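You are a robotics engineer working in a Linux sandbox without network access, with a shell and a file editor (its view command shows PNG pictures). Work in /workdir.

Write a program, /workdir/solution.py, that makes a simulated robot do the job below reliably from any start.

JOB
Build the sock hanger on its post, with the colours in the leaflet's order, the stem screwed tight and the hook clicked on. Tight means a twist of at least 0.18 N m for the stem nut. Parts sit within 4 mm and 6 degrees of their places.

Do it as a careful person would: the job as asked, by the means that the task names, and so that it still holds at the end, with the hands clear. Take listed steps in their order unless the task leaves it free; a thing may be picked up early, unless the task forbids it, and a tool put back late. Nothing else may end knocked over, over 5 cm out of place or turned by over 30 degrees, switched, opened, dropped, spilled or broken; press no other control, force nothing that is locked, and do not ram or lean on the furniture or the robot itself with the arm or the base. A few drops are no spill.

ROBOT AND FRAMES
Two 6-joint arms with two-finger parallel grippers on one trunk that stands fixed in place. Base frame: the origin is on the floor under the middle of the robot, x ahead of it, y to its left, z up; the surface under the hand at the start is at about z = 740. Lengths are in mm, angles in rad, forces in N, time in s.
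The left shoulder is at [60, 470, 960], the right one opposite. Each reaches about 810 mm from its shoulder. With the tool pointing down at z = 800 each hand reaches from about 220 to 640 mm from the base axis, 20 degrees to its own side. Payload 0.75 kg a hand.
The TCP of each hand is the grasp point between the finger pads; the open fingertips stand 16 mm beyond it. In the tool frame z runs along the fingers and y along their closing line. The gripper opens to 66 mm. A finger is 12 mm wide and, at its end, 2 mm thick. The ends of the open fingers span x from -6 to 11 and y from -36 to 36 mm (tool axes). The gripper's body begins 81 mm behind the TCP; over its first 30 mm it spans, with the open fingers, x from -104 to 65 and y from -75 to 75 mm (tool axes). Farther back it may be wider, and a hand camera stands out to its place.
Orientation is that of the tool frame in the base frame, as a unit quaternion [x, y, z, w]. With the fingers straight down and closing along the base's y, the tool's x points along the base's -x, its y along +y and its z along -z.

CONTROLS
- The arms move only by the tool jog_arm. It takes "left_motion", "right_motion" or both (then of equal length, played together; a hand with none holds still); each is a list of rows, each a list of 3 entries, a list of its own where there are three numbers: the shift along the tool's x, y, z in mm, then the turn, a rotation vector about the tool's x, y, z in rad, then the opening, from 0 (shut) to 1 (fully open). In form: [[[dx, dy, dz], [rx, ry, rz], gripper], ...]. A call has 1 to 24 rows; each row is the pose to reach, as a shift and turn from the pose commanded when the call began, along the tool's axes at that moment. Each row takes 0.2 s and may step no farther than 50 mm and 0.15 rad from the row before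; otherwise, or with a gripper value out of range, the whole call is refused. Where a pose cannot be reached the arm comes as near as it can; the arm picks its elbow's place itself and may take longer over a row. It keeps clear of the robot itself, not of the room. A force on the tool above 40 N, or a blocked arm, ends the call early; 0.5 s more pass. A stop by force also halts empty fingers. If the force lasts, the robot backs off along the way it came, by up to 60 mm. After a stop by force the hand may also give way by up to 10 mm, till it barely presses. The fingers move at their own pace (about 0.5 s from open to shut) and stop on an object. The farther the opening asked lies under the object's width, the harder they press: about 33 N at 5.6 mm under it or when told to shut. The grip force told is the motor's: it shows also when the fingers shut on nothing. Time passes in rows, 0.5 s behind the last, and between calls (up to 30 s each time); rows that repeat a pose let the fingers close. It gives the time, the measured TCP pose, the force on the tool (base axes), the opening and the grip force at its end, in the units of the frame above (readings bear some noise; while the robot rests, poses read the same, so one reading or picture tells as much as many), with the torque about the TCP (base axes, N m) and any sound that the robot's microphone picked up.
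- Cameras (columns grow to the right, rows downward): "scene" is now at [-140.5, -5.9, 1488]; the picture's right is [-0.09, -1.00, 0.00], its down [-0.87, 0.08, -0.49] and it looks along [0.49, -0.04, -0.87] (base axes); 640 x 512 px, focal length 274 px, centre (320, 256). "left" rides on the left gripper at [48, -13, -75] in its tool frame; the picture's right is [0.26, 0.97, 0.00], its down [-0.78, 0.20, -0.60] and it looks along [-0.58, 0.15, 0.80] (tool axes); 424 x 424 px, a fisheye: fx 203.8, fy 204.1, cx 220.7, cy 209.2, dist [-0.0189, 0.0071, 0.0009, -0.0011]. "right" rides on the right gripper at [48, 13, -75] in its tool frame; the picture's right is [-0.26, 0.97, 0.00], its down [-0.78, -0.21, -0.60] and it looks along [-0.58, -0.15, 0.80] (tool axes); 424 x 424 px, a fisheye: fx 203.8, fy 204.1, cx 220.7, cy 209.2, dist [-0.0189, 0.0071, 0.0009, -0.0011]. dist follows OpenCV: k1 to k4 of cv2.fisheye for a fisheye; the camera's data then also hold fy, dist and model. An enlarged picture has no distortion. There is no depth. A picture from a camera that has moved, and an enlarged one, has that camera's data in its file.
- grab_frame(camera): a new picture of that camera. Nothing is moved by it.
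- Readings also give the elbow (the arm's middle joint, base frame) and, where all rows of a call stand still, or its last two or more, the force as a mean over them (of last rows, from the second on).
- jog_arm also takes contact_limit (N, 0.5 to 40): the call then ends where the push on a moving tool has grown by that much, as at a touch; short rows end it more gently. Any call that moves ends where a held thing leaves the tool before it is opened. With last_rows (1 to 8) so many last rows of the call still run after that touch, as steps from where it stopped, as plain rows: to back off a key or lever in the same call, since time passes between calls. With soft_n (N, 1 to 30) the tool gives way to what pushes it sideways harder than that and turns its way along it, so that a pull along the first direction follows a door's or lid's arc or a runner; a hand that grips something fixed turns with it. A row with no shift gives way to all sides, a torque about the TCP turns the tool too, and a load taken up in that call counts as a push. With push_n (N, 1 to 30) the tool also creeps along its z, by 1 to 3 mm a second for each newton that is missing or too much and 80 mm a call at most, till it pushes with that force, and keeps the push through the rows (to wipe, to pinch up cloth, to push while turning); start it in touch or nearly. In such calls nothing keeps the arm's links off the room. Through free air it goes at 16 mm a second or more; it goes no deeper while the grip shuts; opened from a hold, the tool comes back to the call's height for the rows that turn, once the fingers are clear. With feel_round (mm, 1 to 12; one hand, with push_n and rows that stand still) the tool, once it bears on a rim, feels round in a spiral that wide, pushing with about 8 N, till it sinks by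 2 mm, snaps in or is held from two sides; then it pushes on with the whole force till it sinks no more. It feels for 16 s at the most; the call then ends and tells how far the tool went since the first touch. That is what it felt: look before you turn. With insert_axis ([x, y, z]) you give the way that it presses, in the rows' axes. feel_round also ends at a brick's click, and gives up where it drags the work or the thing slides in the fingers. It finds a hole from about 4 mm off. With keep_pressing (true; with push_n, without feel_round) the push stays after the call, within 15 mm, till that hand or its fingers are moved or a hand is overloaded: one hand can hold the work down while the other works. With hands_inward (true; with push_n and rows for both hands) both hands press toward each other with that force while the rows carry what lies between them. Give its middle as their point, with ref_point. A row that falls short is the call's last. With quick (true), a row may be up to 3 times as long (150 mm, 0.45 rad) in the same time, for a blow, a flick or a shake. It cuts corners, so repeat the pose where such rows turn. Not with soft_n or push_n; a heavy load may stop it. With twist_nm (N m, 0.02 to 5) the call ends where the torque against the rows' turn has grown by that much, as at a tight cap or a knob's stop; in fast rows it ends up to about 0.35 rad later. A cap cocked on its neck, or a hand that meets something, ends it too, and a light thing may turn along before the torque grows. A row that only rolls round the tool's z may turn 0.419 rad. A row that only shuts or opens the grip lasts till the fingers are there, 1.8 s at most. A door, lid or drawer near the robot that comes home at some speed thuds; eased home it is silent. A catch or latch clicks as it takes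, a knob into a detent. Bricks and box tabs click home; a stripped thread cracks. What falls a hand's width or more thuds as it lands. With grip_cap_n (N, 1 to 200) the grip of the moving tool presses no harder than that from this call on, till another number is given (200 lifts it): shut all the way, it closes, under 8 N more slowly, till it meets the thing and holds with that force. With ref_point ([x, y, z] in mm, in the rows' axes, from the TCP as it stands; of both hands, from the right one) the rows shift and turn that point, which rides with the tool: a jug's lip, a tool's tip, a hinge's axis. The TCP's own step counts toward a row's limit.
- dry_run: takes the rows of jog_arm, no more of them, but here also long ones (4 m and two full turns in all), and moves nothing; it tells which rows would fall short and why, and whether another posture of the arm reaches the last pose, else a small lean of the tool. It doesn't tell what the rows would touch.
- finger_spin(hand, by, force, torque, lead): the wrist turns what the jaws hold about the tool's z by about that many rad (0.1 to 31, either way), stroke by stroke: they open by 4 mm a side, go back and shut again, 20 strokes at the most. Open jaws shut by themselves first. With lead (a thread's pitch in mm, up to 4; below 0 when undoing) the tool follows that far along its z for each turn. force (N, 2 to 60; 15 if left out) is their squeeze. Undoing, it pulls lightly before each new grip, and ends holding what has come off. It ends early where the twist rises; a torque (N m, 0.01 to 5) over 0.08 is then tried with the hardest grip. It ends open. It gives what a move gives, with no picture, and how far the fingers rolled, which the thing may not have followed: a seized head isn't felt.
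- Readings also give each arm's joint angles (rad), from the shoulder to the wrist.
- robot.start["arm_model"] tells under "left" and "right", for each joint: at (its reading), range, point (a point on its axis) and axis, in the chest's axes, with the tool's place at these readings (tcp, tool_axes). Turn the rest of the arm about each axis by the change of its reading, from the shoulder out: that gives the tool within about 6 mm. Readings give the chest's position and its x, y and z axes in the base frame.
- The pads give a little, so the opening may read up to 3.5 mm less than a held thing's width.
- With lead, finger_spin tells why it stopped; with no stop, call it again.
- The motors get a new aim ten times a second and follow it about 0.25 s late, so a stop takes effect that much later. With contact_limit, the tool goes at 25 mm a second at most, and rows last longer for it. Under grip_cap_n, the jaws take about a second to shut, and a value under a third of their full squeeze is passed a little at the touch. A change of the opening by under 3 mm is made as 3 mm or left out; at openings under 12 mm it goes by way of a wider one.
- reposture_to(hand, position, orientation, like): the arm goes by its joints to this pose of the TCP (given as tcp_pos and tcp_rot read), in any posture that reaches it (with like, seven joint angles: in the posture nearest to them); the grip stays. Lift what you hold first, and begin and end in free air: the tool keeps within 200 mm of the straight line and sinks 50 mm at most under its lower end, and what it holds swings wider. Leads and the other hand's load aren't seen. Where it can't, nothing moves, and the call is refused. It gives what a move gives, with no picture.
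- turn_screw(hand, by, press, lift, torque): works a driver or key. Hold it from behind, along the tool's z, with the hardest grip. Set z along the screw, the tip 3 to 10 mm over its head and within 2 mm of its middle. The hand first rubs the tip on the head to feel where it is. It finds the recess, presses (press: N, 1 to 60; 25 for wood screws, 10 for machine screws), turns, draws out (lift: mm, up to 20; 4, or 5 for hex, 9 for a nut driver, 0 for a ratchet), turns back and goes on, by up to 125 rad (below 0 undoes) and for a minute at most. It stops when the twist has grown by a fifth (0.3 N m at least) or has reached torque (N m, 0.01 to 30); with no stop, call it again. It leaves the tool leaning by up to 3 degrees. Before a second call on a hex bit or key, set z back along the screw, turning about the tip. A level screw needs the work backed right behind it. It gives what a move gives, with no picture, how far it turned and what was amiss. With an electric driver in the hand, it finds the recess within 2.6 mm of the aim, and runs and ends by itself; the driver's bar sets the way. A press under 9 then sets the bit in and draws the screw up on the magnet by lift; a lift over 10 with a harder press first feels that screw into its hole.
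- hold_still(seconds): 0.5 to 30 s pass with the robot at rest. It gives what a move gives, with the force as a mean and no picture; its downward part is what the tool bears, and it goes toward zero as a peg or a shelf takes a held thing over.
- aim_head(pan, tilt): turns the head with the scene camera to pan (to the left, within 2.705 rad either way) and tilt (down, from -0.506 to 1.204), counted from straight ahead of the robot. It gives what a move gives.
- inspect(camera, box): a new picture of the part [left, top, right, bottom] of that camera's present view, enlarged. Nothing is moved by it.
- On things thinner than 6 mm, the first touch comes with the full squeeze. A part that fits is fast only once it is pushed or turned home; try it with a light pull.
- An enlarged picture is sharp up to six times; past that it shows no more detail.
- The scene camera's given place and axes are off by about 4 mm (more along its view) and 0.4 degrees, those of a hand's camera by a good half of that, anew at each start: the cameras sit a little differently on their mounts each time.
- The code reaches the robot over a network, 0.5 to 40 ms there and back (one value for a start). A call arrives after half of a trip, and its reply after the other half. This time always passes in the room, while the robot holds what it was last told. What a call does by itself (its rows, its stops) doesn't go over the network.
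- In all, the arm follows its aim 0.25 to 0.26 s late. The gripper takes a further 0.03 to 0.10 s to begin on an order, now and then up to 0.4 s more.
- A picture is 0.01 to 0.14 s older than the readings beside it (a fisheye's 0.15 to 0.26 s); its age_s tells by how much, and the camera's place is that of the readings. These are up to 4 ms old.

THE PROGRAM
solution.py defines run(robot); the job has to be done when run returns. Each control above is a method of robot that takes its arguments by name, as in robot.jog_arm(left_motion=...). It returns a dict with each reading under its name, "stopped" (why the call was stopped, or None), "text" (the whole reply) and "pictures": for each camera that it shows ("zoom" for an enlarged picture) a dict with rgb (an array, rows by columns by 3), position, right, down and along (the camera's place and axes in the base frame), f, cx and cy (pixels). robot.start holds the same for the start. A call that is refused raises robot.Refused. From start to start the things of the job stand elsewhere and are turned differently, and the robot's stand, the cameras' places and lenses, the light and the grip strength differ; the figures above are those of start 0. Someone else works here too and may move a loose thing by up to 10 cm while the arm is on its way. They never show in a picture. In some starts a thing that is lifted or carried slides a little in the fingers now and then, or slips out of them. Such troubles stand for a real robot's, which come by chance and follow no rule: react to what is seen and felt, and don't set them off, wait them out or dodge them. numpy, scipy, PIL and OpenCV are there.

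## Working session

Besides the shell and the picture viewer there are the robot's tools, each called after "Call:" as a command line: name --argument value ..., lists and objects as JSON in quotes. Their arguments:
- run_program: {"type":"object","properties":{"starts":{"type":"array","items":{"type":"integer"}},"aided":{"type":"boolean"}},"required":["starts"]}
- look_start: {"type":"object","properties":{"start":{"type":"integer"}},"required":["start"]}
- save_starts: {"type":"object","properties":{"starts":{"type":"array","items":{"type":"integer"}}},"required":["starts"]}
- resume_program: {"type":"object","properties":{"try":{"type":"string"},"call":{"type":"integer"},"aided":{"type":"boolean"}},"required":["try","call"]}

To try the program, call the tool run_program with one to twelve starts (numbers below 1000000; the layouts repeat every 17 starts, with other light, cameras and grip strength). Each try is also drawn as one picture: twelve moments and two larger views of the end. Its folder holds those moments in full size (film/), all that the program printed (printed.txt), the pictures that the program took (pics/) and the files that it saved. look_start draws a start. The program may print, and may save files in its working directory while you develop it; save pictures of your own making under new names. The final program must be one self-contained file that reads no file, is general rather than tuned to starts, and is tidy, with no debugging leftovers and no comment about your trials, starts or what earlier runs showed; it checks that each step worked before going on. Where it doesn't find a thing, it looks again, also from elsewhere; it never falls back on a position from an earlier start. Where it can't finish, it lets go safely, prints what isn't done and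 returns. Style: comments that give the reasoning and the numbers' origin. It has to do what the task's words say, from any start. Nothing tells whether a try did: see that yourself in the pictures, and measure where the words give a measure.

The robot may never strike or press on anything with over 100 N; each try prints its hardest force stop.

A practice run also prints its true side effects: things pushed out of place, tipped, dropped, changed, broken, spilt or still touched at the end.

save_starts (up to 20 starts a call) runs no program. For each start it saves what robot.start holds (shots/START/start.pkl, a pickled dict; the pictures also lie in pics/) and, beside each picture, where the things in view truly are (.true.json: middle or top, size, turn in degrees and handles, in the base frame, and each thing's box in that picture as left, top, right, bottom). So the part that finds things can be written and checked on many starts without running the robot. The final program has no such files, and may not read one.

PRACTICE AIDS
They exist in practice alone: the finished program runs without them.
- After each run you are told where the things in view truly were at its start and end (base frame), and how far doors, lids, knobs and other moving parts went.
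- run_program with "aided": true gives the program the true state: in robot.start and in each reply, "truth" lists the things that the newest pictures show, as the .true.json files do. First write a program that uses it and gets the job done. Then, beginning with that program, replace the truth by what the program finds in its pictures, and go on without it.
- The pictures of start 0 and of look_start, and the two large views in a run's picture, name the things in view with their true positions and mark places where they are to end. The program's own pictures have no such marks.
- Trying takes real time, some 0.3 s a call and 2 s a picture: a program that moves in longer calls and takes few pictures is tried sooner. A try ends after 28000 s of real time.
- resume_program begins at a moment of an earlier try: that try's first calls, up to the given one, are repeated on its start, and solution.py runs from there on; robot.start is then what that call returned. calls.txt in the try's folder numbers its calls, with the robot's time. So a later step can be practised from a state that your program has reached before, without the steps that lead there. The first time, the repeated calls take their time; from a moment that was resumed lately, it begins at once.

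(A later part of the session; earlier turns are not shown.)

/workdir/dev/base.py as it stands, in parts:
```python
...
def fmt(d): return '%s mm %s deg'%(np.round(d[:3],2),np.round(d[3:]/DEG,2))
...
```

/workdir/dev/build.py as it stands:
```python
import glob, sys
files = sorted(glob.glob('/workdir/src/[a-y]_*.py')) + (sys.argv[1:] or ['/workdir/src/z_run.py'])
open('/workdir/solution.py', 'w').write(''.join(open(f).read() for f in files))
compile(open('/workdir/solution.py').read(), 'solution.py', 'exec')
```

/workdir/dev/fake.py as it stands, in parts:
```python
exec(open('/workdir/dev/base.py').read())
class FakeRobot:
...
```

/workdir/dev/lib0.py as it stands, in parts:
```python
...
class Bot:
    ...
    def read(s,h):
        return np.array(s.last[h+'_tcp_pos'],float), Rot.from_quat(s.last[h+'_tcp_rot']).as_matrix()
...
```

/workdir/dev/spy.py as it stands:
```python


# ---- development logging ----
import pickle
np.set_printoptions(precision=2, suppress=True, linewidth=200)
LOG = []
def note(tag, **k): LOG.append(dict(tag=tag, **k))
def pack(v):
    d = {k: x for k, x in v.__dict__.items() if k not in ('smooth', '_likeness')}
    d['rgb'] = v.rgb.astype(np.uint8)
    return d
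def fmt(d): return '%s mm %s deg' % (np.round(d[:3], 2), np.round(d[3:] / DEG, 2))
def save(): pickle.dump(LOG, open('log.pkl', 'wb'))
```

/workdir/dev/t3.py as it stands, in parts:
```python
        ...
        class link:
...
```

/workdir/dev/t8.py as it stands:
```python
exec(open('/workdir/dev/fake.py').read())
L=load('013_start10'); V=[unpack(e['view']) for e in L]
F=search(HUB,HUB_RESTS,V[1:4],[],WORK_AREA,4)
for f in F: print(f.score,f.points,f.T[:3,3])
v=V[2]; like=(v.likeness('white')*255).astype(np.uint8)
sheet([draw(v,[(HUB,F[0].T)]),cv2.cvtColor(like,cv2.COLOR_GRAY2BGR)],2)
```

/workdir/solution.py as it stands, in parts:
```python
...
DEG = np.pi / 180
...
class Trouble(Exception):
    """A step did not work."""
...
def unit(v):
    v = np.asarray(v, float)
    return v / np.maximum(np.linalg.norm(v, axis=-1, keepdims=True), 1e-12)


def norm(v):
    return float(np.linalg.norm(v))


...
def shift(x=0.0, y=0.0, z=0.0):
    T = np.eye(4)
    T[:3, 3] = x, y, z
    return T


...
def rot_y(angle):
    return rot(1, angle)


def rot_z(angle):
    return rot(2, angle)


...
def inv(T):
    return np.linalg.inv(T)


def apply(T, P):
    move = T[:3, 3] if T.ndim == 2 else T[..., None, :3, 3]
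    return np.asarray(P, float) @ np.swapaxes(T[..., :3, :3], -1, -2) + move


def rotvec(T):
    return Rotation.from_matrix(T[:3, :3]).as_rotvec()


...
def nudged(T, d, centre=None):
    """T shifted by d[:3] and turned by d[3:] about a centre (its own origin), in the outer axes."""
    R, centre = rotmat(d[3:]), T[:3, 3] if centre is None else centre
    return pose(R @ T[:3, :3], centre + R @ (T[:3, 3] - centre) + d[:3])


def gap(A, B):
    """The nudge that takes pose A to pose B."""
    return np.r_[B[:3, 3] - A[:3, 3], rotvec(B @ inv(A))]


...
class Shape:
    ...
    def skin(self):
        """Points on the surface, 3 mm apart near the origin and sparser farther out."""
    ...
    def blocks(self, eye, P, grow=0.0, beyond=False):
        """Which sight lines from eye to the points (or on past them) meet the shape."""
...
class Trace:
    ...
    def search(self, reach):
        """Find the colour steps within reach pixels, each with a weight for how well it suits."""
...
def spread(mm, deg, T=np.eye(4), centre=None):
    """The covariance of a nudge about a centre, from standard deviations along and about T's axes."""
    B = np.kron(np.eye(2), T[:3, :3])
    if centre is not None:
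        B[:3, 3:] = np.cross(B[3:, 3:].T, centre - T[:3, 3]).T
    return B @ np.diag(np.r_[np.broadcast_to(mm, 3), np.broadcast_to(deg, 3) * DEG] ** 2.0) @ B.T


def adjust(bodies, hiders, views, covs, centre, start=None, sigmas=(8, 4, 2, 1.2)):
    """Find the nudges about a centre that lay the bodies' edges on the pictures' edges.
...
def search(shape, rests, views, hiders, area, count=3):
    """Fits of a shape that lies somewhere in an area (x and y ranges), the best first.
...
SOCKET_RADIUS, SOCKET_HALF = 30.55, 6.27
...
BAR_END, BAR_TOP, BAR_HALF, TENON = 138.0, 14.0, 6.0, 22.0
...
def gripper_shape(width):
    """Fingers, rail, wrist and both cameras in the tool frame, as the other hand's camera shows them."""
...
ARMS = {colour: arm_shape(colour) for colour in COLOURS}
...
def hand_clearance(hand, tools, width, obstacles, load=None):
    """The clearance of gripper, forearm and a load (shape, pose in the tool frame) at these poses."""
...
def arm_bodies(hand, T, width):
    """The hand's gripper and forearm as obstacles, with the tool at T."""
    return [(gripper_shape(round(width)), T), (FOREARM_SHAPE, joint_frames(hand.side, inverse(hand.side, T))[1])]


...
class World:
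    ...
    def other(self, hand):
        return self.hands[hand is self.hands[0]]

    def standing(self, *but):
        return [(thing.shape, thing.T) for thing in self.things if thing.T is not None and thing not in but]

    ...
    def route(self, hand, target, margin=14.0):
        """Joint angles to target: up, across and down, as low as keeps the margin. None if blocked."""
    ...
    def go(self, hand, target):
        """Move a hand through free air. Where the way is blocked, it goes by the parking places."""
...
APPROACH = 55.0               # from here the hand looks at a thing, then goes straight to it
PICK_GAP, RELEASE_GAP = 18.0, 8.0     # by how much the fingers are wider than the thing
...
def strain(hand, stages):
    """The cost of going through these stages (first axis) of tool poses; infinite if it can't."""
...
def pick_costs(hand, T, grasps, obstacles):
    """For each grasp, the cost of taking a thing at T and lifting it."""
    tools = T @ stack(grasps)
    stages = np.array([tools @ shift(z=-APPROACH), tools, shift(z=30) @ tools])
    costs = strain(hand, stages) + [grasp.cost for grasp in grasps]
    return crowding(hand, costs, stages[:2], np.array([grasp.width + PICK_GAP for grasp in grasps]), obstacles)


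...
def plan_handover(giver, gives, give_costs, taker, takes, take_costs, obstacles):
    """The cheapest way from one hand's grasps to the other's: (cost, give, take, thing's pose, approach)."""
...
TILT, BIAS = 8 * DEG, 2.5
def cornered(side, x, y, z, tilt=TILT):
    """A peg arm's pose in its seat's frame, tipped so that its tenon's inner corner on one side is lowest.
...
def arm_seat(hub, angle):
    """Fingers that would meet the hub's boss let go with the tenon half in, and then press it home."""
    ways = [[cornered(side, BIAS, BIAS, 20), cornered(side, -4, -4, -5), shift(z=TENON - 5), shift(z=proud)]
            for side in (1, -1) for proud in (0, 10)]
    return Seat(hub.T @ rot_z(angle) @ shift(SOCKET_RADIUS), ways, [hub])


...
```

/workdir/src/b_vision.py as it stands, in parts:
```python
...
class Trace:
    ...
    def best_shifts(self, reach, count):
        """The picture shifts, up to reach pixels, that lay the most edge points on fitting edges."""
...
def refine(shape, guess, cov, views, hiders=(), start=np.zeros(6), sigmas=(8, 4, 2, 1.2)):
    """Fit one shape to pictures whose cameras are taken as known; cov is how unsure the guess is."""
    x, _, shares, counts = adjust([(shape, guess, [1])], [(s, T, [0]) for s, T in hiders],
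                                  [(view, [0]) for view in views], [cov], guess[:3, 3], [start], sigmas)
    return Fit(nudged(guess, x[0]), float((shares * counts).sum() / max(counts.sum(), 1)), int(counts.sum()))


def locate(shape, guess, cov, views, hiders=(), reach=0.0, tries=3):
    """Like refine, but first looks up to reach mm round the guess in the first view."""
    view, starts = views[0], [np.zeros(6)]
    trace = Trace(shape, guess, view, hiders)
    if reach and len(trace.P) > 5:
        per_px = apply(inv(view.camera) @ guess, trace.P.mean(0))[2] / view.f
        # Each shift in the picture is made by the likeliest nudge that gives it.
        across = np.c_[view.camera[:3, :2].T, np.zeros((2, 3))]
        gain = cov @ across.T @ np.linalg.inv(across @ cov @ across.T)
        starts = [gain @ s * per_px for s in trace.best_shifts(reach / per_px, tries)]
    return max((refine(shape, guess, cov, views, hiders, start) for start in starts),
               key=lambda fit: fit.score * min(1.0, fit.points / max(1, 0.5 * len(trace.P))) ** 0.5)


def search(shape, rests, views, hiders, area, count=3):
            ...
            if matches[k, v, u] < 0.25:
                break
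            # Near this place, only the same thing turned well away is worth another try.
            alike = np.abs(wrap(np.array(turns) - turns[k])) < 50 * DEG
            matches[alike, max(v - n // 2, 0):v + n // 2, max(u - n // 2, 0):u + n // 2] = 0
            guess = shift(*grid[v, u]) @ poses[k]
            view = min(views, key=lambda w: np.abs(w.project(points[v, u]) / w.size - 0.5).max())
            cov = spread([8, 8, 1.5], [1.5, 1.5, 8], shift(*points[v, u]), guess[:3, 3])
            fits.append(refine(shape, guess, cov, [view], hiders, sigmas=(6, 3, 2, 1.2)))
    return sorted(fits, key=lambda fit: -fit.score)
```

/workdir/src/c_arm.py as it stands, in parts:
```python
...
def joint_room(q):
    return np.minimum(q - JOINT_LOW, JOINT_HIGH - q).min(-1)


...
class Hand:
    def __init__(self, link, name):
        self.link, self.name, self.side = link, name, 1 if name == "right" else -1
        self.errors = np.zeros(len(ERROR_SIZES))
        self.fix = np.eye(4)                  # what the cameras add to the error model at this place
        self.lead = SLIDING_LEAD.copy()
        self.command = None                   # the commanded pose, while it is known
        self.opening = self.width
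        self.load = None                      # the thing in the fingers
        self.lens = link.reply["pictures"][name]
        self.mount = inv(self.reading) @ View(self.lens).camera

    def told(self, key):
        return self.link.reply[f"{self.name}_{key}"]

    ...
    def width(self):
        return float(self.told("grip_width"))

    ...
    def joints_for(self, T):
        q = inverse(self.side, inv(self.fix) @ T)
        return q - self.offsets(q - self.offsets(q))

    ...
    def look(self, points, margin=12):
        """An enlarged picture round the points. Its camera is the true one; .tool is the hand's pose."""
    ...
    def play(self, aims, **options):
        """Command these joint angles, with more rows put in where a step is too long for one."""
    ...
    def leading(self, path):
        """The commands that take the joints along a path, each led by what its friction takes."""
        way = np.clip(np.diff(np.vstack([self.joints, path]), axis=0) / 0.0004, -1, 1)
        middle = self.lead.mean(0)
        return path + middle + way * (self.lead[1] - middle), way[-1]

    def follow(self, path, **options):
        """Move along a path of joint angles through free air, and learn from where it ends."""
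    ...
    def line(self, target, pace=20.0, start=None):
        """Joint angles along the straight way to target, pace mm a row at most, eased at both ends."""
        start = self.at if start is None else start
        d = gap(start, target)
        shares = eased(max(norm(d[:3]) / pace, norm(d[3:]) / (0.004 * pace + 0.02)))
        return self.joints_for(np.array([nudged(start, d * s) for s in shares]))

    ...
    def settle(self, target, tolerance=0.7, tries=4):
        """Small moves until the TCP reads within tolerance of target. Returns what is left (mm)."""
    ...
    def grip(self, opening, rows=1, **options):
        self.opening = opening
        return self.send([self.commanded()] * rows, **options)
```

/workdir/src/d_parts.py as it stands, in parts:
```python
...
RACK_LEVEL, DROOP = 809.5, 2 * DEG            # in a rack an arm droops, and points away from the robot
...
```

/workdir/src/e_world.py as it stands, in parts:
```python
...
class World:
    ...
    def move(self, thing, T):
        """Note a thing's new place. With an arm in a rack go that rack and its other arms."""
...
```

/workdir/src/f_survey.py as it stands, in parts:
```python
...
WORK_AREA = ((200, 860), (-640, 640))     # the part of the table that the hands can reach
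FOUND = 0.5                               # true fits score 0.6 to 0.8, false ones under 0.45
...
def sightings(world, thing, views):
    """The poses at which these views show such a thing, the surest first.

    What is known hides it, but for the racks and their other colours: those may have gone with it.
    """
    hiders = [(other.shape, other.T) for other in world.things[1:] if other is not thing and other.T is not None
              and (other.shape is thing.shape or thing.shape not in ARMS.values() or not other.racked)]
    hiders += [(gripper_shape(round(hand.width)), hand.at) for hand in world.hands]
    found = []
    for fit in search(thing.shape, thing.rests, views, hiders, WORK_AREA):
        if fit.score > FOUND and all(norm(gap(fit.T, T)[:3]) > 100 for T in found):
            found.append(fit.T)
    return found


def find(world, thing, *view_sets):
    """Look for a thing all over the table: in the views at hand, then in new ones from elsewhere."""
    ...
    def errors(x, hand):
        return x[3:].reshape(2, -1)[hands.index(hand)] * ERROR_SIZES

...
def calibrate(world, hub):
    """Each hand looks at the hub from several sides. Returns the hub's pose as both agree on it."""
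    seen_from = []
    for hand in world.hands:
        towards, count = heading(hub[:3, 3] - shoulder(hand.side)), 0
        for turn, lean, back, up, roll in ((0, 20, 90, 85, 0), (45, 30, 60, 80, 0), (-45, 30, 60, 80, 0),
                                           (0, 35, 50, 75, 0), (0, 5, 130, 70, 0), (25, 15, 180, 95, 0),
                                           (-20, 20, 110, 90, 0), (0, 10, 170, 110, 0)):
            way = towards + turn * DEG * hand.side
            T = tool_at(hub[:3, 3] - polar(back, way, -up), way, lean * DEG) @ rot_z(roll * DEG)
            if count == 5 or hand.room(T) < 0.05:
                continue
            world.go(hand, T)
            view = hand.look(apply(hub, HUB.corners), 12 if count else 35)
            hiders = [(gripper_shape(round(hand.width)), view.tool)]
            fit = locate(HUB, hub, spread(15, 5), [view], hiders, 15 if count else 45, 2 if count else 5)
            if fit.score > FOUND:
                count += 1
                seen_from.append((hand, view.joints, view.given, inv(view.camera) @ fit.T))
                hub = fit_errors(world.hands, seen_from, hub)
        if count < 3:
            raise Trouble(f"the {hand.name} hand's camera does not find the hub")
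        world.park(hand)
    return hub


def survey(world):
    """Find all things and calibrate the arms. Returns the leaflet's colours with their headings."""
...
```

View /workdir/pics/m.png

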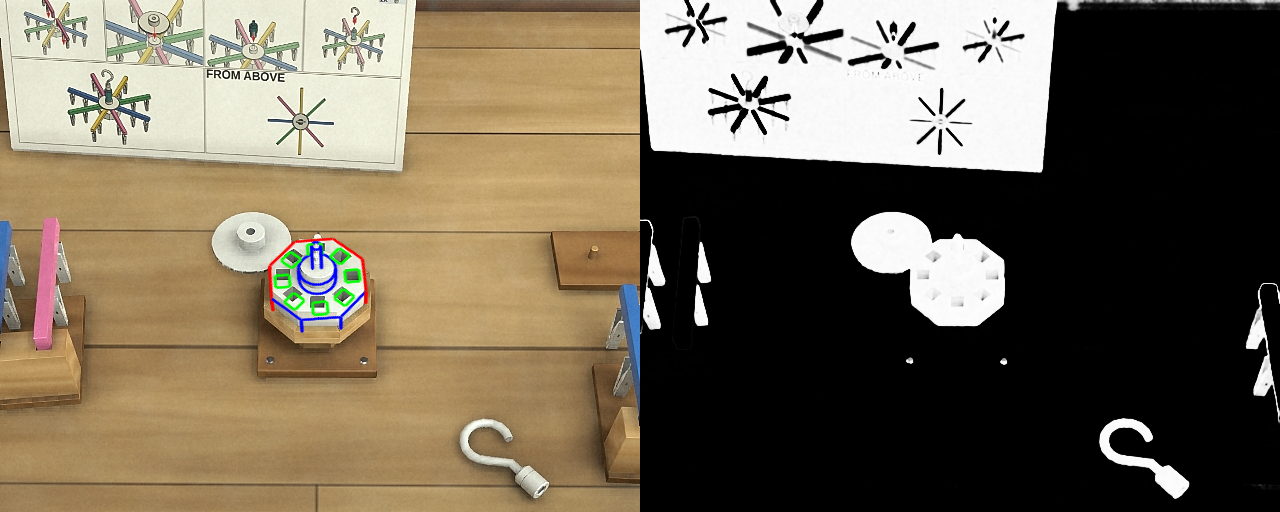

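```bash
cd /workdir && python3 - <<'E'
s=open('src/b_vision.py').read()
s=s.replace("fits.append(refine(shape, guess, cov, [view], hiders, sigmas=(6, 3, 2, 1.2)))","fits.append(locate(shape, guess, cov, [view], hiders, 12, 1, (6, 3, 2, 1.2)))")
s=s.replace("def locate(shape, guess, cov, views, hiders=(), reach=0.0, tries=3):","def locate(shape, guess, cov, views, hiders=(), reach=0.0, tries=3, sigmas=(8, 4, 2, 1.2)):")
s=s.replace("starts = [gain @ s * per_px for s in trace.best_shifts(reach / per_px, tries)]","starts += [gain @ s * per_px for s in trace.best_shifts(reach / per_px, tries)]")
s=s.replace("return max((refine(shape, guess, cov, views, hiders, start) for start in starts),","return max((refine(shape, guess, cov, views, hiders, start, sigmas) for start in starts),")
open('src/b_vision.py','w').write(s)
E
python3 dev/t8.py; python3 dev/t7.py 'range(17)' | cut -c1-150
```

```text
0.7699398941662258 386 [428.44   3.82 822.74]
0.24703684500127715 390 [449.38  55.79 823.2 ]
0.23310859849027493 369 [614.87 257.26 823.55]
0.18848650055567906 387 [592.35 -37.19 823.41]
0 [7.57 1.17 0.7 ]  hub 0 blue 1 gree 1 yell 2 pink 3 blue 2 gree 2 yell 3 pink 1 disc 1 stem 3 hook 2 boar 2 7s
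1 [ 8.43 -3.3   1.41]  hub 0 blue 4 gree 3 yell 4 pink 5 blue 3 gree 4 yell 4 pink 3 disc 3 stem 3 hook 2 boar 999 8s
2 [ 7.07 -6.61  0.22]  hub 0 blue 1 gree 2 yell 1 pink 3 blue 1 gree 1 yell 2 pink 1 disc 1 stem 2 hook 2 boar 2 7s
3 [ 3.44 -0.2  -0.41]  hub 0 blue 2 gree 2 yell 2 pink 2 blue 1 gree 2 yell 2 pink 1 disc 2 stem 6 hook 5 boar 3 7s
4 [ 6.76 -2.1   0.54]  hub 0 blue 2 gree 3 yell 3 pink 3 blue 2 gree 3 yell 3 pink 4 disc 1 stem 4 hook 6 boar 4 7s
5 [-0.17 -0.38 -1.34]  hub 0 blue 5 gree 6 yell 7 pink 5 blue 2 gree 3 yell 3 pink 3 disc 5 stem 4 hook 2 boar 999 8s
6 [ 0.94 -6.18  1.25]  hub 0 blue 4 gree 4 yell 4 pink 3 blue 5 gree 6 yell 7 pink 8 disc 2 stem 4 hook 3 boar 999 8s
7 [1.98 0.47 0.44]  hub 0 blue 4 gree 3 yell 3 pink 4 blue 3 gree 4 yell 4 pink 4 disc 1 stem 2 hook 12 boar 999 8s
8 [ 4.96  0.82 -0.12]  hub 0 blue 1 gree 1 yell 1 pink 1 blue 1 gree 1 yell 2 pink 1 disc 3 stem 2 hook 3 boar 0 7s
9 [-7.49 -5.07 -0.51]  hub 0 blue 2 gree 3 yell 4 pink 2 blue 3 gree 4 yell 3 pink 4 disc 2 stem 7 hook 8 boar 999 7s
10 [ 1.56 -3.82  0.26]  hub 0 blue 2 gree 2 yell 1 pink 2 blue 1 gree 2 yell 1 pink 3 disc 2 stem 4 hook 3 boar 3 7s
11 [4.07 3.6  0.82]  hub 0 blue 3 gree 4 yell 4 pink 2 blue 4 gree 5 yell 5 pink 6 disc 4 stem 6 hook 6 boar 3 8s
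12 [ 6.08  1.6  -0.79]  hub 0 blue 2 gree 2 yell 3 pink 2 blue 2 gree 2 yell 2 pink 2 disc 4 stem 2 hook 3 boar 3 8s
13 [ 3.9   1.19 -0.55]  hub 0 blue 1 gree 1 yell 1 pink 1 blue 1 gree 1 yell 2 pink 1 disc 3 stem 3 hook 4 boar 999 7s
14 [ 0.1   3.08 -0.94]  hub 0 blue 3 gree 3 yell 3 pink 3 blue 3 gree 4 yell 4 pink 5 disc 1 stem 4 hook 11 boar 999 8s
15 [-3.77  2.63  0.21]  hub 0 blue 2 gree 3 yell 3 pink 3 blue 2 gree 2 yell 2 pink 1 disc 2 stem 3 hook 5 boar 4 8s
16 [ 0.19 -0.71  0.26]  hub 0 blue 1 gree 1 yell 2 pink 3 blue 3 gree 3 yell 3 pink 2 disc 2 stem 2 hook 2 boar 999 8s
```

```bash
cd /workdir && cat > src/h_handling.py <<'E'


# ---------------------------------------------------------------------------
# Picking up, passing from hand to hand, letting go
# ---------------------------------------------------------------------------

class Plan:
    """Which hand picks a thing up by which grasp, and how it then passes it on, if it has to."""

    def __init__(self, cost, hand, grasp, handover=None):
        self.cost, self.hand, self.grasp, self.handover = cost, hand, grasp, handover


def plan_for(world, thing, seat):
    """The cheapest plan that brings a thing into a hand that can mount it; None if there is none."""
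    obstacles, grasps, plans = world.standing(thing), thing.grasps, []
    picks = {hand: pick_costs(hand, thing.T, grasps, obstacles) for hand in world.hands}
    mounts = {hand: seat.costs(hand, grasps, obstacles).min(0) for hand in world.hands}
    for hand in world.hands:
        costs = picks[hand] + mounts[hand]
        if np.isfinite(costs).any():
            plans.append(Plan(costs.min(), hand, grasps[costs.argmin()]))
    for hand in [] if plans else world.hands:
        mate = world.other(hand)
        found = plan_handover(hand, grasps, picks[hand], mate, grasps, mounts[mate], obstacles)
        if found:
            plans.append(Plan(found[0] + 2, hand, found[1], found[2:]))
    return min(plans, key=lambda plan: plan.cost, default=None)


def grippers(world):
    return [(gripper_shape(round(hand.width)), hand.at) for hand in world.hands]


def middle(shape):
    return (shape.corners.min(0) + shape.corners.max(0)) / 2


def sight(world, hand, thing, T, mm, deg):
    """Where the hand's camera sees a thing that is thought to be at T, give or take so much; or None."""
    view = hand.look(apply(T, thing.shape.corners), 25)
    cov = spread(mm, deg, shift(*apply(T, middle(thing.shape))), T[:3, 3])
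    fit = locate(thing.shape, T, cov, [view], world.standing(thing)[1:] + grippers(world), 2.5 * np.max(mm))
    note('sight', view=pack(view), T=fit.T, guess=T, name=thing.name); say('sight', thing.name, '%.2f' % fit.score, fmt(gap(T, fit.T)))  # DEV
    return fit.T if fit.score > FOUND else None


def close_on(hand, thing, T, grasp):
    """Go straight to the grasp of a thing at T, and shut the fingers on it."""
    target = T @ grasp.T
    hand.follow(hand.line(target, 12))
    hand.settle(target, 1.0, 2)
    # The fingers draw the thing into their middle plane and square to their faces.
    slip = gap(inv(grasp.T), inv(hand.at) @ T)
    pinch = nudged(inv(grasp.T), slip * [1, 0, 1, 0, 0, 0])
    hand.grip(0, 3)
    say('close', hand.name, 'width %.1f' % hand.width, fmt(slip))  # DEV
    # The pads give: the opening reads up to 3.5 mm less than the width.
    if not -4.0 < hand.width - grasp.width < 1.5:
        hand.grip(grasp.width + PICK_GAP, 3)
        hand.follow(hand.line(hand.at @ shift(z=-APPROACH), 12))
        return None
    return pinch


def pick(world, thing, planner):
    """Pick a thing up by the planner's plan, made anew if the thing is not where it was. Returns that plan."""
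    for _ in range(6):
        if thing.T is None:
            find(world, thing)
        plan, planned = planner(), thing.T
        if plan is None:
            raise Trouble(f"no hand can get at the {thing.name}")
        hand, grasp = plan.hand, plan.grasp
        say('plan', thing.name, hand.name, gname(grasp), '%.1f' % plan.cost, gname(plan.handover[0]) if plan.handover else '')  # DEV
        hand.opening = grasp.width + PICK_GAP
        world.go(hand, planned @ grasp.T @ shift(z=-APPROACH))
        T = sight(world, hand, thing, planned, [6, 6, 1.5], [1.5, 1.5, 5])
        if T is None:
            find(world, thing)
            continue
        world.move(thing, T)
        moved = gap(planned @ grasp.T, T @ grasp.T)
        if norm(moved[:3]) > 12 or norm(moved[3:]) > 12 * DEG:
            continue
        hand.follow(hand.line(T @ grasp.T @ shift(z=-25), 15))
        thing.held = close_on(hand, thing, T, grasp)
        if thing.held is not None:
            hand.load, hand.grasp, thing.T = thing, grasp, None
            hand.follow(hand.line(shift(z=32) @ hand.at, 8))
            return plan
    raise Trouble(f"the {thing.name} could not be picked up")


def let_go(hand, back=APPROACH):
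    """Open the fingers a little and draw them back along themselves, as far as the arm allows."""
    hand.grip(hand.grasp.width + RELEASE_GAP, 3)
    hand.load = None
    path = hand.line(hand.at @ shift(z=-back), 12)
    hand.follow(path[:max(2, int(np.cumprod(joint_room(path) > -0.1).sum()))])


def hand_over(world, giver, take, meeting, back):
    """The giver holds its load at the meeting place; the other hand looks at it there and takes it."""
    taker, thing = world.other(giver), giver.load
    world.go(giver, meeting @ giver.grasp.T)
    for _ in range(3):
        T = giver.at @ thing.held
        taker.opening = take.width + PICK_GAP
        world.go(taker, T @ take.T @ back)
        T = sight(world, taker, thing, T, 4, 2.5)
        if T is None:
            continue
        taker.follow(taker.line(T @ take.T @ nudged(np.eye(4), 0.5 * gap(np.eye(4), back)), 15))
        held = close_on(taker, thing, T, take)
        if held is not None:
            taker.load, taker.grasp, thing.held = thing, take, held
            let_go(giver)
            return taker
    raise Trouble(f"the {thing.name} could not be passed from hand to hand")


def fetch(world, thing, seat):
    """Bring a thing into a hand that can mount it. Returns that hand."""
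    plan = pick(world, thing, lambda: plan_for(world, thing, seat))
    return hand_over(world, plan.hand, *plan.handover) if plan.handover else plan.hand


# ---------------------------------------------------------------------------
# Measuring a held part against its seat, with the idle hand as a second eye
# ---------------------------------------------------------------------------

def watch(world, hand, parts):
    """Bring the idle hand to where it sees the load from the side, as that takes these poses."""
    idle, thing = world.other(hand), hand.load
    tools = parts @ inv(thing.held)
    marks = apply(parts[0], thing.shape.skin[np.linalg.norm(thing.shape.skin, axis=1) < 26])
    spot = marks.mean(0)
    # The spot lies straight ahead of the camera, so the idle hand's own fingers do not hide it.
    choices = np.array(list(itertools.product(range(0, 360, 15), (15, 25, 35, 45), (200, 240, 290), (0, 90, -90))))
    around, above, far, roll = choices.T
    poses = shift(*spot) @ rot_z(around * DEG) @ rot_y((90 + above) * DEG) @ rot_z(roll * DEG)
    poses[:, :3, 3] -= poses[:, :3, 2] * far[:, None] + poses[:, :3, :3] @ idle.eye[:3, 3]
    costs = strain(idle, poses[None]) + np.abs(idle.joints_for(poses) - idle.joints).max(1) / 4
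    costs += np.abs(poses[:, :3, 2] @ unit(spot - apply(tools[0], hand.eye[:3, 3]))) + far / 200 + above / 60
    if thing.shape in ARMS.values():          # a bar shows its pitch from the side only
        costs += 1.5 * np.abs(poses[:, :3, 2] @ parts[0][:3, 0])
    working = [body for T in tools for body in arm_bodies(hand, T, hand.width)]
    obstacles = world.standing() + working + [(thing.shape, T) for T in parts]
    best = np.argsort(costs)[:min(150, np.isfinite(costs).sum())]
    best = best[hand_clearance(idle, poses[best], idle.width, obstacles) > 22]
    for k in best:
        eye = apply(poses[k], idle.eye[:3, 3])
        costs[k] += 4 * np.any([shape.blocks(apply(inv(T), eye), apply(inv(T), marks))
                                for shape, T in world.standing()[1:] + working[:1]], 0).mean()
    for k in best[np.argsort(costs[best])[:5]]:
        idle.fix = np.eye(4)
        path = world.route(idle, poses[k])
        if path is not None:
            say('watch', choices[k], '%.1f' % costs[k])  # DEV
            return idle.follow(path)
    raise Trouble(f"no place from which to watch the {thing.name}")


def measure(world, hand, seat, loose=1.0):
    """Find from both hands' cameras where hand and load truly are, as counted from the seat.

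    Unknown are the places of the two hands and that of the load in the fingers, where it can
    slide along them and tip about their closing line; loose scales how far.
    """
    idle, thing = world.other(hand), hand.load
    part, centre = hand.at @ thing.held, seat.T[:3, 3]
    base = seat.references[-1]
    points = np.vstack([apply(part, thing.shape.skin[np.linalg.norm(thing.shape.skin, axis=1) < 70]),
                        apply(base.T, base.shape.corners)])
    views = [hand.look(points, 6), idle.look(points, 6)]
    others = world.standing(*seat.references)[1:]
    (own, mate), start = [(gripper_shape(round(h.width)), h.at) for h in (hand, idle)], np.zeros((3, 6))
    covs = [spread(3, 1.2), spread(3, 1.2), spread(loose * np.array([2, 1, 2]), [0.7, 2.5 * loose, 0.7], hand.at @ shift(z=10), centre)]
    for k, view in enumerate(views):
        seen = locate(base.shape, base.T, covs[k], [view], others + [own, mate, (thing.shape, part)], 8, 2)
        start[k] = -gap(shift(*centre), seen.T @ inv(base.T) @ shift(*centre)) * (seen.score > 0.35)
    x, H, shares, counts = adjust(
        [(thing.shape, part, [1, 0, 1])] + [(ref.shape, ref.T, [0, 0, 0]) for ref in seat.references],
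        [(*own, [1, 0, 0]), (*mate, [0, 1, 0])] + [(*body, [0, 0, 0]) for body in others],
        list(zip(views, ([1, 0, 0], [0, 1, 0]))), covs, centre, start, (16, 8, 4, 2, 1.2))
    for k, view in enumerate(views):  # DEV
        note('measure', view=pack(view), x=x, part=part, centre=centre, name=thing.name, k=k, own=own[1], mate=mate[1], widths=(hand.width, idle.width), things=[(t.name, t.T) for t in world.things], refs=[r.name for r in seat.references])  # DEV
    say('measure', shares.ravel(), counts.ravel(), 'tool', fmt(x[0]), 'held', fmt(x[2]))  # DEV
    thing.held = inv(hand.at) @ nudged(part, x[2], centre)
    for mover, nudge in ((hand, x[0]), (idle, x[1])):
        mover.fix = nudged(mover.fix, nudge, centre)
    return shares[0].max() > FOUND and shares[1:].max() > FOUND
E
cat >> dev/spy.py <<'E'
WORLD = []
def say(*a): print('%4.0f' % WORLD[0].link.reply['time_s'], *a)
def gname(g):
    z = g.T[:3, 2]; p = apply(g.T, [2.5, 0, 10]); return '[%.0f,%.0f/%+.0f%s]' % (p[0], p[2], np.arctan2(z[0], -z[2]) / DEG, 't' if g.T[0, 0] < 0 else 'o')
E
python3 - <<'E'
s=open('/workdir/src/c_arm.py').read()
s=s.replace("""        self.load = None                      # the thing in the fingers
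""","""        self.load = self.grasp = None         # the thing in the fingers, and how it was taken
""")
open('/workdir/src/c_arm.py','w').write(s)
s=open('/workdir/src/f_survey.py').read()
s=s.replace("    hiders += [(gripper_shape(round(hand.width)), hand.at) for hand in world.hands]\n","").replace("search(thing.shape, thing.rests, views, hiders, WORK_AREA)","search(thing.shape, thing.rests, views, hiders + grippers(world), WORK_AREA)")
s=s.replace("""            if fit.score > FOUND:
                count += 1
""","""            note('cal', view=pack(view), T=fit.T); say('cal', hand.name, '%.2f' % fit.score, fmt(gap(hub, fit.T)))  # DEV
            if fit.score > FOUND:
                count += 1
""")
open('/workdir/src/f_survey.py','w').write(s)
s=open('/workdir/dev/base.py').read()
s+='''
def note(*a,**k): pass
def pack(v): return None
def say(*a): pass
'''
open('/workdir/dev/base.py','w').write(s)
E
cat > dev/e7.py <<'E'

def insert_arm(world, hand, seat):
    arm = hand.load
    k = seat.costs(hand, [hand.grasp], world.standing())[:, 0].argmin(); side = (1, 1, -1, -1)[k]
    def tool(part): return seat.T @ part @ inv(arm.held)
    def state(tag):
        P = inv(seat.T) @ hand.at @ arm.held
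        c = apply(P, [-BAR_HALF, side * BAR_HALF, -TENON])
        say('  ', tag, 'corner', np.array([c[0] + SOCKET_HALF, SOCKET_HALF - side * c[1], c[2]]), 'rot', rotvec(P) / DEG, 'F', np.array(hand.told('force')))
    def slide(*parts):
        path, start = [], slide.at
        for part in parts:
            path.append(hand.line(tool(part), 2, start)); start = tool(part)
        slide.at = start
        hand.play(hand.leading(np.vstack(path))[0])
    world.go(hand, tool(cornered(side, BIAS, BIAS, 14)))
    watch(world, hand, seat.ways[k])
    say('way', k, measure(world, hand, seat))
    T = tool(cornered(side, BIAS, BIAS, 3)); hand.follow(hand.line(T, 6)); hand.settle(T, 0.6); state('hover')
    measure(world, hand, seat); state('measured')
    T = tool(cornered(side, BIAS, BIAS, 3)); hand.settle(T, 0.7); state('hover'); slide.at = T
    slide(cornered(side, BIAS, BIAS, -6)); state('press')
    slide(cornered(side, -4, -4, -6)); state('slide')
    slide(cornered(side, -4, -4, -6, 0)); state('straight')
    slide(cornered(side, -1, -1, -12, 0)); state('deep')
    measure(world, hand, seat); state('measured')
    slide(shift(z=seat.proud[k] - 2)); state('home')
    let_go(hand)
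    arm.T, arm.mounted = seat.T @ rot_y(DROOP), True

def run(robot):
    W = World(robot); WORLD.append(W)
    try:
        colours = survey(W); say(W.hub.T[:3, 3], [h.errors[:9] / DEG for h in W.hands])
        for colour, angle in colours[:2]:
            arms = [a for a in W.arms if a.shape is ARMS[colour]]
            seats = [arm_seat(W.hub, angle + k * np.pi) for k in (0, 1)]
            def cost(order):
                plans = [plan_for(W, a, s) for a, s in zip(arms, order)]
                return sum(p.cost if p else 100 for p in plans)
            for arm, seat in zip(arms, min((seats, seats[::-1]), key=cost)):
                insert_arm(W, fetch(W, arm, seat), seat)
    finally:
        save()
E
python3 dev/build.py dev/spy.py dev/e7.py && python3 -c "
import ast;ast.parse(open('/workdir/solution.py').read())"; python3 -m pyflakes solution.py 2>&1 | head
```

```text
python3.13: No module named pyflakes
```

Call:
run_program --starts '[0,3,5,9]'

```text
start 0: the program crashed; ended at 38 s after 25 calls; force stops 0; side effects: none; picture: runs/014_start0/film.png
truly, at the start (base frame, mm): blue peg arm middle [375.0, 234.0, 785.0], turned -5.0 degrees; green peg arm middle [382.0, -327.0, 785.0], turned -5.0 degrees; yellow peg arm middle [383.0, 322.0, 785.0], turned -5.0 degrees; pink peg arm middle [374.0, -415.0, 785.0], turned -5.0 degrees; blue peg arm middle [386.0, -283.0, 785.0], turned -5.0 degrees; green peg arm middle [379.0, 278.0, 785.0], turned -5.0 degrees; yellow peg arm middle [378.0, -371.0, 785.0], turned -5.0 degrees; pink peg arm middle [372.0, 190.0, 785.0], turned -5.0 degrees; locking disc middle [576.0, 58.0, 749.0], turned -144.0 degrees; stem nut middle [301.0, -145.0, 754.0], turned 4.0 degrees; swivel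 hook middle [652.0, -121.0, 747.0], turned -64.0 degrees; eight-sided hub middle [430.0, 0.0, 831.0], turned -90.0 degrees; arm rack middle [352.0, 258.0, 774.0], turned -95.0 degrees; arm rack middle [355.0, -347.0, 774.0], turned -95.0 degrees; peg board middle [515.0, -310.0, 751.0], turned -90.0 degrees
truly, at the end (base frame, mm): blue peg arm middle [375.0, 234.0, 785.0], turned -5.0 degrees; green peg arm middle [382.0, -327.0, 785.0], turned -5.0 degrees; yellow peg arm middle [383.0, 322.0, 785.0], turned -5.0 degrees; pink peg arm middle [374.0, -415.0, 785.0], turned -5.0 degrees; blue peg arm middle [386.0, -283.0, 785.0], turned -5.0 degrees; green peg arm middle [379.0, 278.0, 785.0], turned -5.0 degrees; yellow peg arm middle [378.0, -371.0, 785.0], turned -5.0 degrees; pink peg arm middle [372.0, 190.0, 785.0], turned -5.0 degrees; locking disc middle [576.0, 58.0, 749.0], turned -144.0 degrees; stem nut middle [301.0, -145.0, 754.0], turned 4.0 degrees; swivel hook middle [652.0, -121.0, 747.0], turned -64.0 degrees; arm rack middle [352.0, 258.0, 774.0], turned -95.0 degrees; eight-sided hub middle [430.0, 0.0, 831.0], turned -90.0 degrees; arm rack middle [355.0, -347.0, 774.0], turned -95.0 degrees; peg board middle [515.0, -310.0, 751.0], turned -90.0 degrees
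  20 cal left 0.81 [ 8.19  5.39 -2.9 ] mm [-1.17  1.54  0.25] deg
  23 cal left 0.78 [-0.68 -3.13  5.24] mm [-1.42 -0.53 -0.63] deg
  27 cal left 0.00 [0. 0. 0.] mm [-0.  0.  0.] deg
  30 cal left 0.00 [0. 0. 0.] mm [-0.  0.  0.] deg
  32 cal left 0.00 [0. 0. 0.] mm [-0.  0.  0.] deg
  34 cal left 0.00 [0. 0. 0.] mm [-0.  0.  0.] deg
  36 cal left 0.00 [0. 0. 0.] mm [-0.  0.  0.] deg
  38 cal left 0.00 [0. 0. 0.] mm [-0.  0.  0.] deg
Traceback (most recent call last):
  File "solution.py", line 1674, in run
    colours = survey(W); say(W.hub.T[:3, 3], [h.errors[:9] / DEG for h in W.hands])
  File "solution.py", line 1253, in survey
    hub = calibrate(world, world.hub.T)
  File "solution.py", line 1231, in calibrate
    raise Trouble(f"the {hand.name} hand's camera does not find the hub")
<run_path>.Trouble: the left hand's camera does not find the hub

start 3: the program crashed; ended at 31 s after 21 calls; force stops 0; side effects: none; picture: runs/014_start3/film.png
truly, at the start (base frame, mm): blue peg arm middle [510.0, 304.0, 785.0], turned 36.0 degrees; green peg arm middle [474.0, -286.0, 785.0], turned -3.0 degrees; yellow peg arm middle [458.0, 375.0, 785.0], turned 36.0 degrees; pink peg arm middle [470.0, -374.0, 785.0], turned -3.0 degrees; blue peg arm middle [477.0, -242.0, 785.0], turned -3.0 degrees; green peg arm middle [484.0, 339.0, 785.0], turned 36.0 degrees; yellow peg arm middle [472.0, -330.0, 785.0], turned -3.0 degrees; pink peg arm middle [536.0, 268.0, 785.0], turned 36.0 degrees; locking disc middle [386.0, -39.0, 749.0], turned 41.0 degrees; stem nut middle [725.0, -416.0, 754.0], turned 66.0 degrees; swivel hook middle [522.0, -158.0, 747.0], turned -103.0 degrees; arm rack middle [448.0, -306.0, 774.0], turned -93.0 degrees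; eight-sided hub middle [530.0, -50.0, 831.0], turned -90.0 degrees; arm rack middle [476.0, 306.0, 774.0], turned -54.0 degrees; peg board middle [686.0, -319.0, 751.0], turned -90.0 degrees
truly, at the end (base frame, mm): blue peg arm middle [510.0, 304.0, 785.0], turned 36.0 degrees; green peg arm middle [474.0, -286.0, 785.0], turned -3.0 degrees; yellow peg arm middle [458.0, 375.0, 785.0], turned 36.0 degrees; pink peg arm middle [470.0, -374.0, 785.0], turned -3.0 degrees; blue peg arm middle [477.0, -242.0, 785.0], turned -3.0 degrees; green peg arm middle [484.0, 339.0, 785.0], turned 36.0 degrees; yellow peg arm middle [472.0, -330.0, 785.0], turned -3.0 degrees; pink peg arm middle [536.0, 268.0, 785.0], turned 36.0 degrees; locking disc middle [386.0, -39.0, 749.0], turned 41.0 degrees; stem nut middle [725.0, -416.0, 754.0], turned 66.0 degrees; swivel hook middle [522.0, -158.0, 747.0], turned -103.0 degrees; eight-sided hub middle [530.0, -50.0, 831.0], turned -90.0 degrees; arm rack middle [476.0, 306.0, 774.0], turned -54.0 degrees; arm rack middle [448.0, -306.0, 774.0], turned -93.0 degrees; leaflet middle [826.0, 16.0, 873.0], turned -88.0 degrees
  20 cal left 0.79 [  1.85 -10.77   4.15] mm [-1.07 -1.26 -2.99] deg
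  22 cal left 0.80 [4.34 1.4  3.56] mm [ 0.44 -0.76  0.35] deg
  24 cal left 0.00 [0. 0. 0.] mm [0. 0. 0.] deg
  26 cal left 0.00 [0. 0. 0.] mm [0. 0. 0.] deg
  29 cal left 0.00 [0. 0. 0.] mm [0. 0. 0.] deg
  31 cal left 0.00 [0. 0. 0.] mm [0. 0. 0.] deg
Traceback (most recent call last):
  File "solution.py", line 1674, in run
    colours = survey(W); say(W.hub.T[:3, 3], [h.errors[:9] / DEG for h in W.hands])
  File "solution.py", line 1253, in survey
    hub = calibrate(world, world.hub.T)
  File "solution.py", line 1231, in calibrate
    raise Trouble(f"the {hand.name} hand's camera does not find the hub")
<run_path>.Trouble: the left hand's camera does not find the hub

start 5: the program crashed; ended at 195 s after 114 calls; force stops 0; side effects: none; picture: runs/014_start5/film.png
truly, at the start (base frame, mm): blue peg arm middle [440.0, 337.0, 785.0], turned -25.0 degrees; green peg arm middle [408.0, -252.0, 785.0], turned -3.0 degrees; yellow peg arm middle [478.0, 416.0, 785.0], turned -25.0 degrees; pink peg arm middle [403.0, -340.0, 785.0], turned -3.0 degrees; blue peg arm middle [411.0, -208.0, 785.0], turned -3.0 degrees; green peg arm middle [459.0, 377.0, 785.0], turned -25.0 degrees; yellow peg arm middle [405.0, -296.0, 785.0], turned -3.0 degrees; pink peg arm middle [421.0, 297.0, 785.0], turned -25.0 degrees; locking disc middle [590.0, 183.0, 749.0], turned 163.0 degrees; stem nut middle [637.0, -377.0, 754.0], turned -96.0 degrees; swivel hook middle [481.0, -127.0, 747.0], turned 91.0 degrees; eight-sided hub middle [530.0, 50.0, 831.0], turned -90.0 degrees; arm rack middle [426.0, 368.0, 774.0], turned -115.0 degrees; arm rack middle [381.0, -273.0, 774.0], turned -93.0 degrees
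truly, at the end (base frame, mm): blue peg arm middle [529.0, 146.0, 799.0], turned 90.0 degrees; green peg arm middle [408.0, -252.0, 785.0], turned -3.0 degrees; yellow peg arm middle [478.0, 417.0, 785.0], turned -25.0 degrees; pink peg arm middle [403.0, -340.0, 785.0], turned -3.0 degrees; blue peg arm middle [411.0, -208.0, 785.0], turned -3.0 degrees; green peg arm middle [460.0, 377.0, 785.0], turned -25.0 degrees; yellow peg arm middle [405.0, -296.0, 785.0], turned -3.0 degrees; pink peg arm middle [422.0, 297.0, 785.0], turned -25.0 degrees; locking disc middle [590.0, 183.0, 749.0], turned 163.0 degrees; stem nut middle [637.0, -377.0, 754.0], turned -96.0 degrees; swivel hook middle [481.0, -127.0, 747.0], turned 91.0 degrees; arm rack middle [427.0, 368.0, 774.0], turned -115.0 degrees; arm rack middle [381.0, -273.0, 774.0], turned -93.0 degrees; peg board middle [615.0, -260.0, 751.0], turned -90.0 degrees
] tool [ 2.35 -0.23  1.48] mm [-0.1  -0.92  0.32] deg held [ 0.46  2.12 -4.86] mm [ 2.89 -0.45  0.64] deg
  90 way 0 True
  95    hover corner [3.08 2.53 2.56] rot [-7.85 -8.19 -0.61] F [13.1 -8.2 -3.6]
  95 measure [0.74 0.   0.81 0.  ] [ 43.   0. 324.   0.] tool [-1.67  0.57 -1.02] mm [-0.2   0.32 -0.06] deg held [ 0.32 -0.14 -1.97] mm [ 0.27 -0.09 -0.07] deg
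  95    measured corner [ 3.48  1.13 -0.4 ] rot [-7.63 -8.25 -0.76] F [13.1 -8.2 -3.6]
  98    hover corner [2.81 2.65 1.34] rot [-7.9  -8.12 -0.4 ] F [ 5.2 -3.3 -6.3]
 100    press corner [ 3.65  1.39 -5.38] rot [-7.91 -8.08 -0.25] F [-1.   1.8  5.5]
 102    slide corner [ 0.75 -1.98 -8.69] rot [-7.81 -8.32 -0.07] F [15.9 -9.5 -2.3]
 104    straight corner [-0.48 -3.14 -6.54] rot [ 0.15 -0.35  0.32] F [-15.    8.5   0.1]
 105    deep corner [ -0.67  -1.61 -12.37] rot [ 0.05 -0.36 -0.02] F [-14.6   9.1   3.5]
 105 measure [0.75 0.   0.81 0.  ] [ 49.   0. 317.   0.] tool [1.55 0.13 1.04] mm [-0.02 -0.2   0.4 ] deg held [-0.49 -0.34 -0.82] mm [ 0.23 -0.05 -0.  ] deg
 105    measured corner [ -0.89  -0.44 -12.23] rot [-0.19 -0.58  0.38] F [-14.6   9.1   3.5]
 108    home corner [ -0.    -1.63 -24.86] rot [ 0.05 -0.14  0.23] F [-11.6   4.7   3.2]
 111 plan blue peg arm right [3,9/-45o] 1.7 
 118 sight blue peg arm 0.00 [0. 0. 0.] mm [-0. -0. -0.] deg
 128 plan blue peg arm right [3,9/-45o] 1.8 
 135 sight blue peg arm 0.00 [0. 0. 0.] mm [ 0.  0. -0.] deg
 141 plan blue peg arm right [3,9/-45o] 1.7 
 148 sight blue peg arm 0.00 [0. 0. 0.] mm [ 0. -0. -0.] deg
 155 plan blue peg arm right [3,9/-45o] 1.7 
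 162 sight blue peg arm 0.00 [0. 0. 0.] mm [-0.  0.  0.] deg
 168 plan blue peg arm right [3,9/-45o] 1.7 
 175 sight blue peg arm 0.00 [0. 0. 0.] mm [ 0. -0.  0.] deg
 181 plan blue peg arm right [3,9/-45o] 1.7 
 188 sight blue peg arm 0.00 [0. 0. 0.] mm [0. 0. 0.] deg
Traceback (most recent call last):
  File "solution.py", line 1682, in run
    insert_arm(W, fetch(W, arm, seat), seat)
                  ~~~~~^^^^^^^^^^^^^^
  File "solution.py", line 1555, in fetch
    plan = pick(world, thing, lambda: plan_for(world, thing, seat))
  File "solution.py", line 1522, in pick
    raise Trouble(f"the {thing.name} could not be picked up")
<run_path>.Trouble: the blue peg arm could not be picked up

start 9: the program crashed; ended at 123 s after 72 calls; force stops 0; side effects: sd arm0 is still touched; picture: runs/014_start9/film.png
truly, at the start (base frame, mm): blue peg arm middle [400.0, 193.0, 785.0], turned 27.0 degrees; green peg arm middle [407.0, -284.0, 785.0], turned -14.0 degrees; yellow peg arm middle [361.0, 272.0, 785.0], turned 27.0 degrees; pink peg arm middle [386.0, -370.0, 785.0], turned -14.0 degrees; blue peg arm middle [418.0, -242.0, 785.0], turned -14.0 degrees; green peg arm middle [381.0, 232.0, 785.0], turned 27.0 degrees; yellow peg arm middle [397.0, -327.0, 785.0], turned -14.0 degrees; pink peg arm middle [420.0, 154.0, 785.0], turned 27.0 degrees; locking disc middle [542.0, 262.0, 749.0], turned 73.0 degrees; stem nut middle [416.0, -490.0, 754.0], turned 43.0 degrees; swivel hook middle [694.0, -259.0, 747.0], turned 130.0 degrees; arm rack middle [377.0, -299.0, 774.0], turned -104.0 degrees; arm rack middle [367.0, 201.0, 774.0], turned -63.0 degrees; eight-sided hub middle [480.0, -50.0, 831.0], turned -90.0 degrees
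truly, at the end (base frame, mm): blue peg arm middle [483.0, 48.0, 842.0], turned 89.0 degrees; green peg arm middle [408.0, -284.0, 785.0], turned -14.0 degrees; yellow peg arm middle [361.0, 272.0, 785.0], turned 27.0 degrees; pink peg arm middle [386.0, -370.0, 785.0], turned -14.0 degrees; blue peg arm middle [481.0, -146.0, 799.0], turned -90.0 degrees; green peg arm middle [381.0, 232.0, 785.0], turned 27.0 degrees; yellow peg arm middle [397.0, -327.0, 785.0], turned -14.0 degrees; pink peg arm middle [420.0, 154.0, 785.0], turned 27.0 degrees; locking disc middle [542.0, 262.0, 749.0], turned 73.0 degrees; stem nut middle [416.0, -490.0, 754.0], turned 43.0 degrees; swivel hook middle [694.0, -259.0, 747.0], turned 130.0 degrees; eight-sided hub middle [480.0, -50.0, 831.0], turned -90.0 degrees; arm rack middle [368.0, 201.0, 774.0], turned -63.0 degrees; arm rack middle [378.0, -299.0, 774.0], turned -104.0 degrees; peg board middle [565.0, -360.0, 751.0], turned -90.0 degrees; leaflet middle [820.0, -5.0, 873.0], turned -86.0 degrees
9.68 823.56] [array([-0.96, -0.17,  0.11,  1.79,  0.45,  0.41, -0.04, -0.07,  0.03]), array([-1.33, -0.53,  0.56,  3.25, -0.23, -2.54, -0.16, -0.03, -0.04])]
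  58 plan blue peg arm right [3,9/-5t] 0.9 
  63 sight blue peg arm 0.80 [-4.71  1.33  2.13] mm [-0.51  0.58 -0.63] deg
  68 close right width 10.9 [ 0.39  0.28 -0.05] mm [-0.08 -0.    0.1 ] deg
  73 watch [  0  15 290   0] 3.2
  80 measure [0.78 0.79 0.79 0.7 ] [168. 224. 409. 395.] tool [ 0.26 -0.05 -1.08] mm [ 0.5  -0.67 -0.05] deg held [ 1.64 -2.62 -1.21] mm [-1.53 -0.77 -0.29] deg
  80 way 2 True
  85    hover corner [1.78 2.25 2.61] rot [ 7.83 -7.88  0.45] F [-2.7 -4.  -5.4]
  85 measure [0.79 0.79 0.77 0.67] [163. 222. 393. 358.] tool [-1.22 -1.01 -2.3 ] mm [-0.11  0.29  0.05] deg held [0.23 0.67 1.32] mm [ 0.15 -0.44  0.22] deg
  85    measured corner [2.15 1.23 1.62] rot [ 7.99 -7.82  0.7 ] F [-2.7 -4.  -5.4]
  89    hover corner [2.74 2.87 0.16] rot [ 7.73 -7.92  0.46] F [-1.3 -1.8 -5.9]
  91    press corner [ 3.16  3.39 -2.02] rot [ 8.11 -7.87  0.32] F [ 8.3  8.8 12.6]
  93    slide corner [ 0.2  -0.02 -2.24] rot [ 8.   -7.93 -0.13] F [-1.3 -3.5  1.9]
  95    straight corner [ 0.25  0.12 -6.84] rot [ 0.11 -0.22 -0.43] F [-13.  -13.1  -0.2]
  96    deep corner [  0.97  -0.74 -13.76] rot [-0.28  0.01 -0.01] F [2.9 2.3 3.1]
  96 measure [0.76 0.77 0.79 0.69] [137. 188. 370. 334.] tool [1.99 1.04 2.05] mm [0.52 0.05 0.9 ] deg held [-0.14 -0.46 -1.32] mm [-0.42 -0.87  0.06] deg
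  96    measured corner [  0.46   1.22 -13.14] rot [0.54 0.13 0.95] F [2.9 2.3 3.1]
  99    home corner [ -0.33   2.7  -20.1 ] rot [0.41 0.54 0.27] F [-4.  -3.7  5.8]
 103 plan blue peg arm left [3,9/-45o] 1.1 
 112 sight blue peg arm 0.77 [2.24 0.05 0.27] mm [ 0.6  -3.02  0.64] deg
 118 close left width 10.9 [-0.84  1.43 -0.61] mm [-0.23 -0.14  0.21] deg
Traceback (most recent call last):
  File "solution.py", line 1682, in run
    insert_arm(W, fetch(W, arm, seat), seat)
    ~~~~~~~~~~^^^^^^^^^^^^^^^^^^^^^^^^^^^^^^
  File "solution.py", line 1657, in insert_arm
    watch(world, hand, seat.ways[k])
    ~~~~~^^^^^^^^^^^^^^^^^^^^^^^^^^^
  File "solution.py", line 1592, in watch
    raise Trouble(f"no place from which to watch the {thing.name}")
<run_path>.Trouble: no place from which to watch the blue peg arm
```

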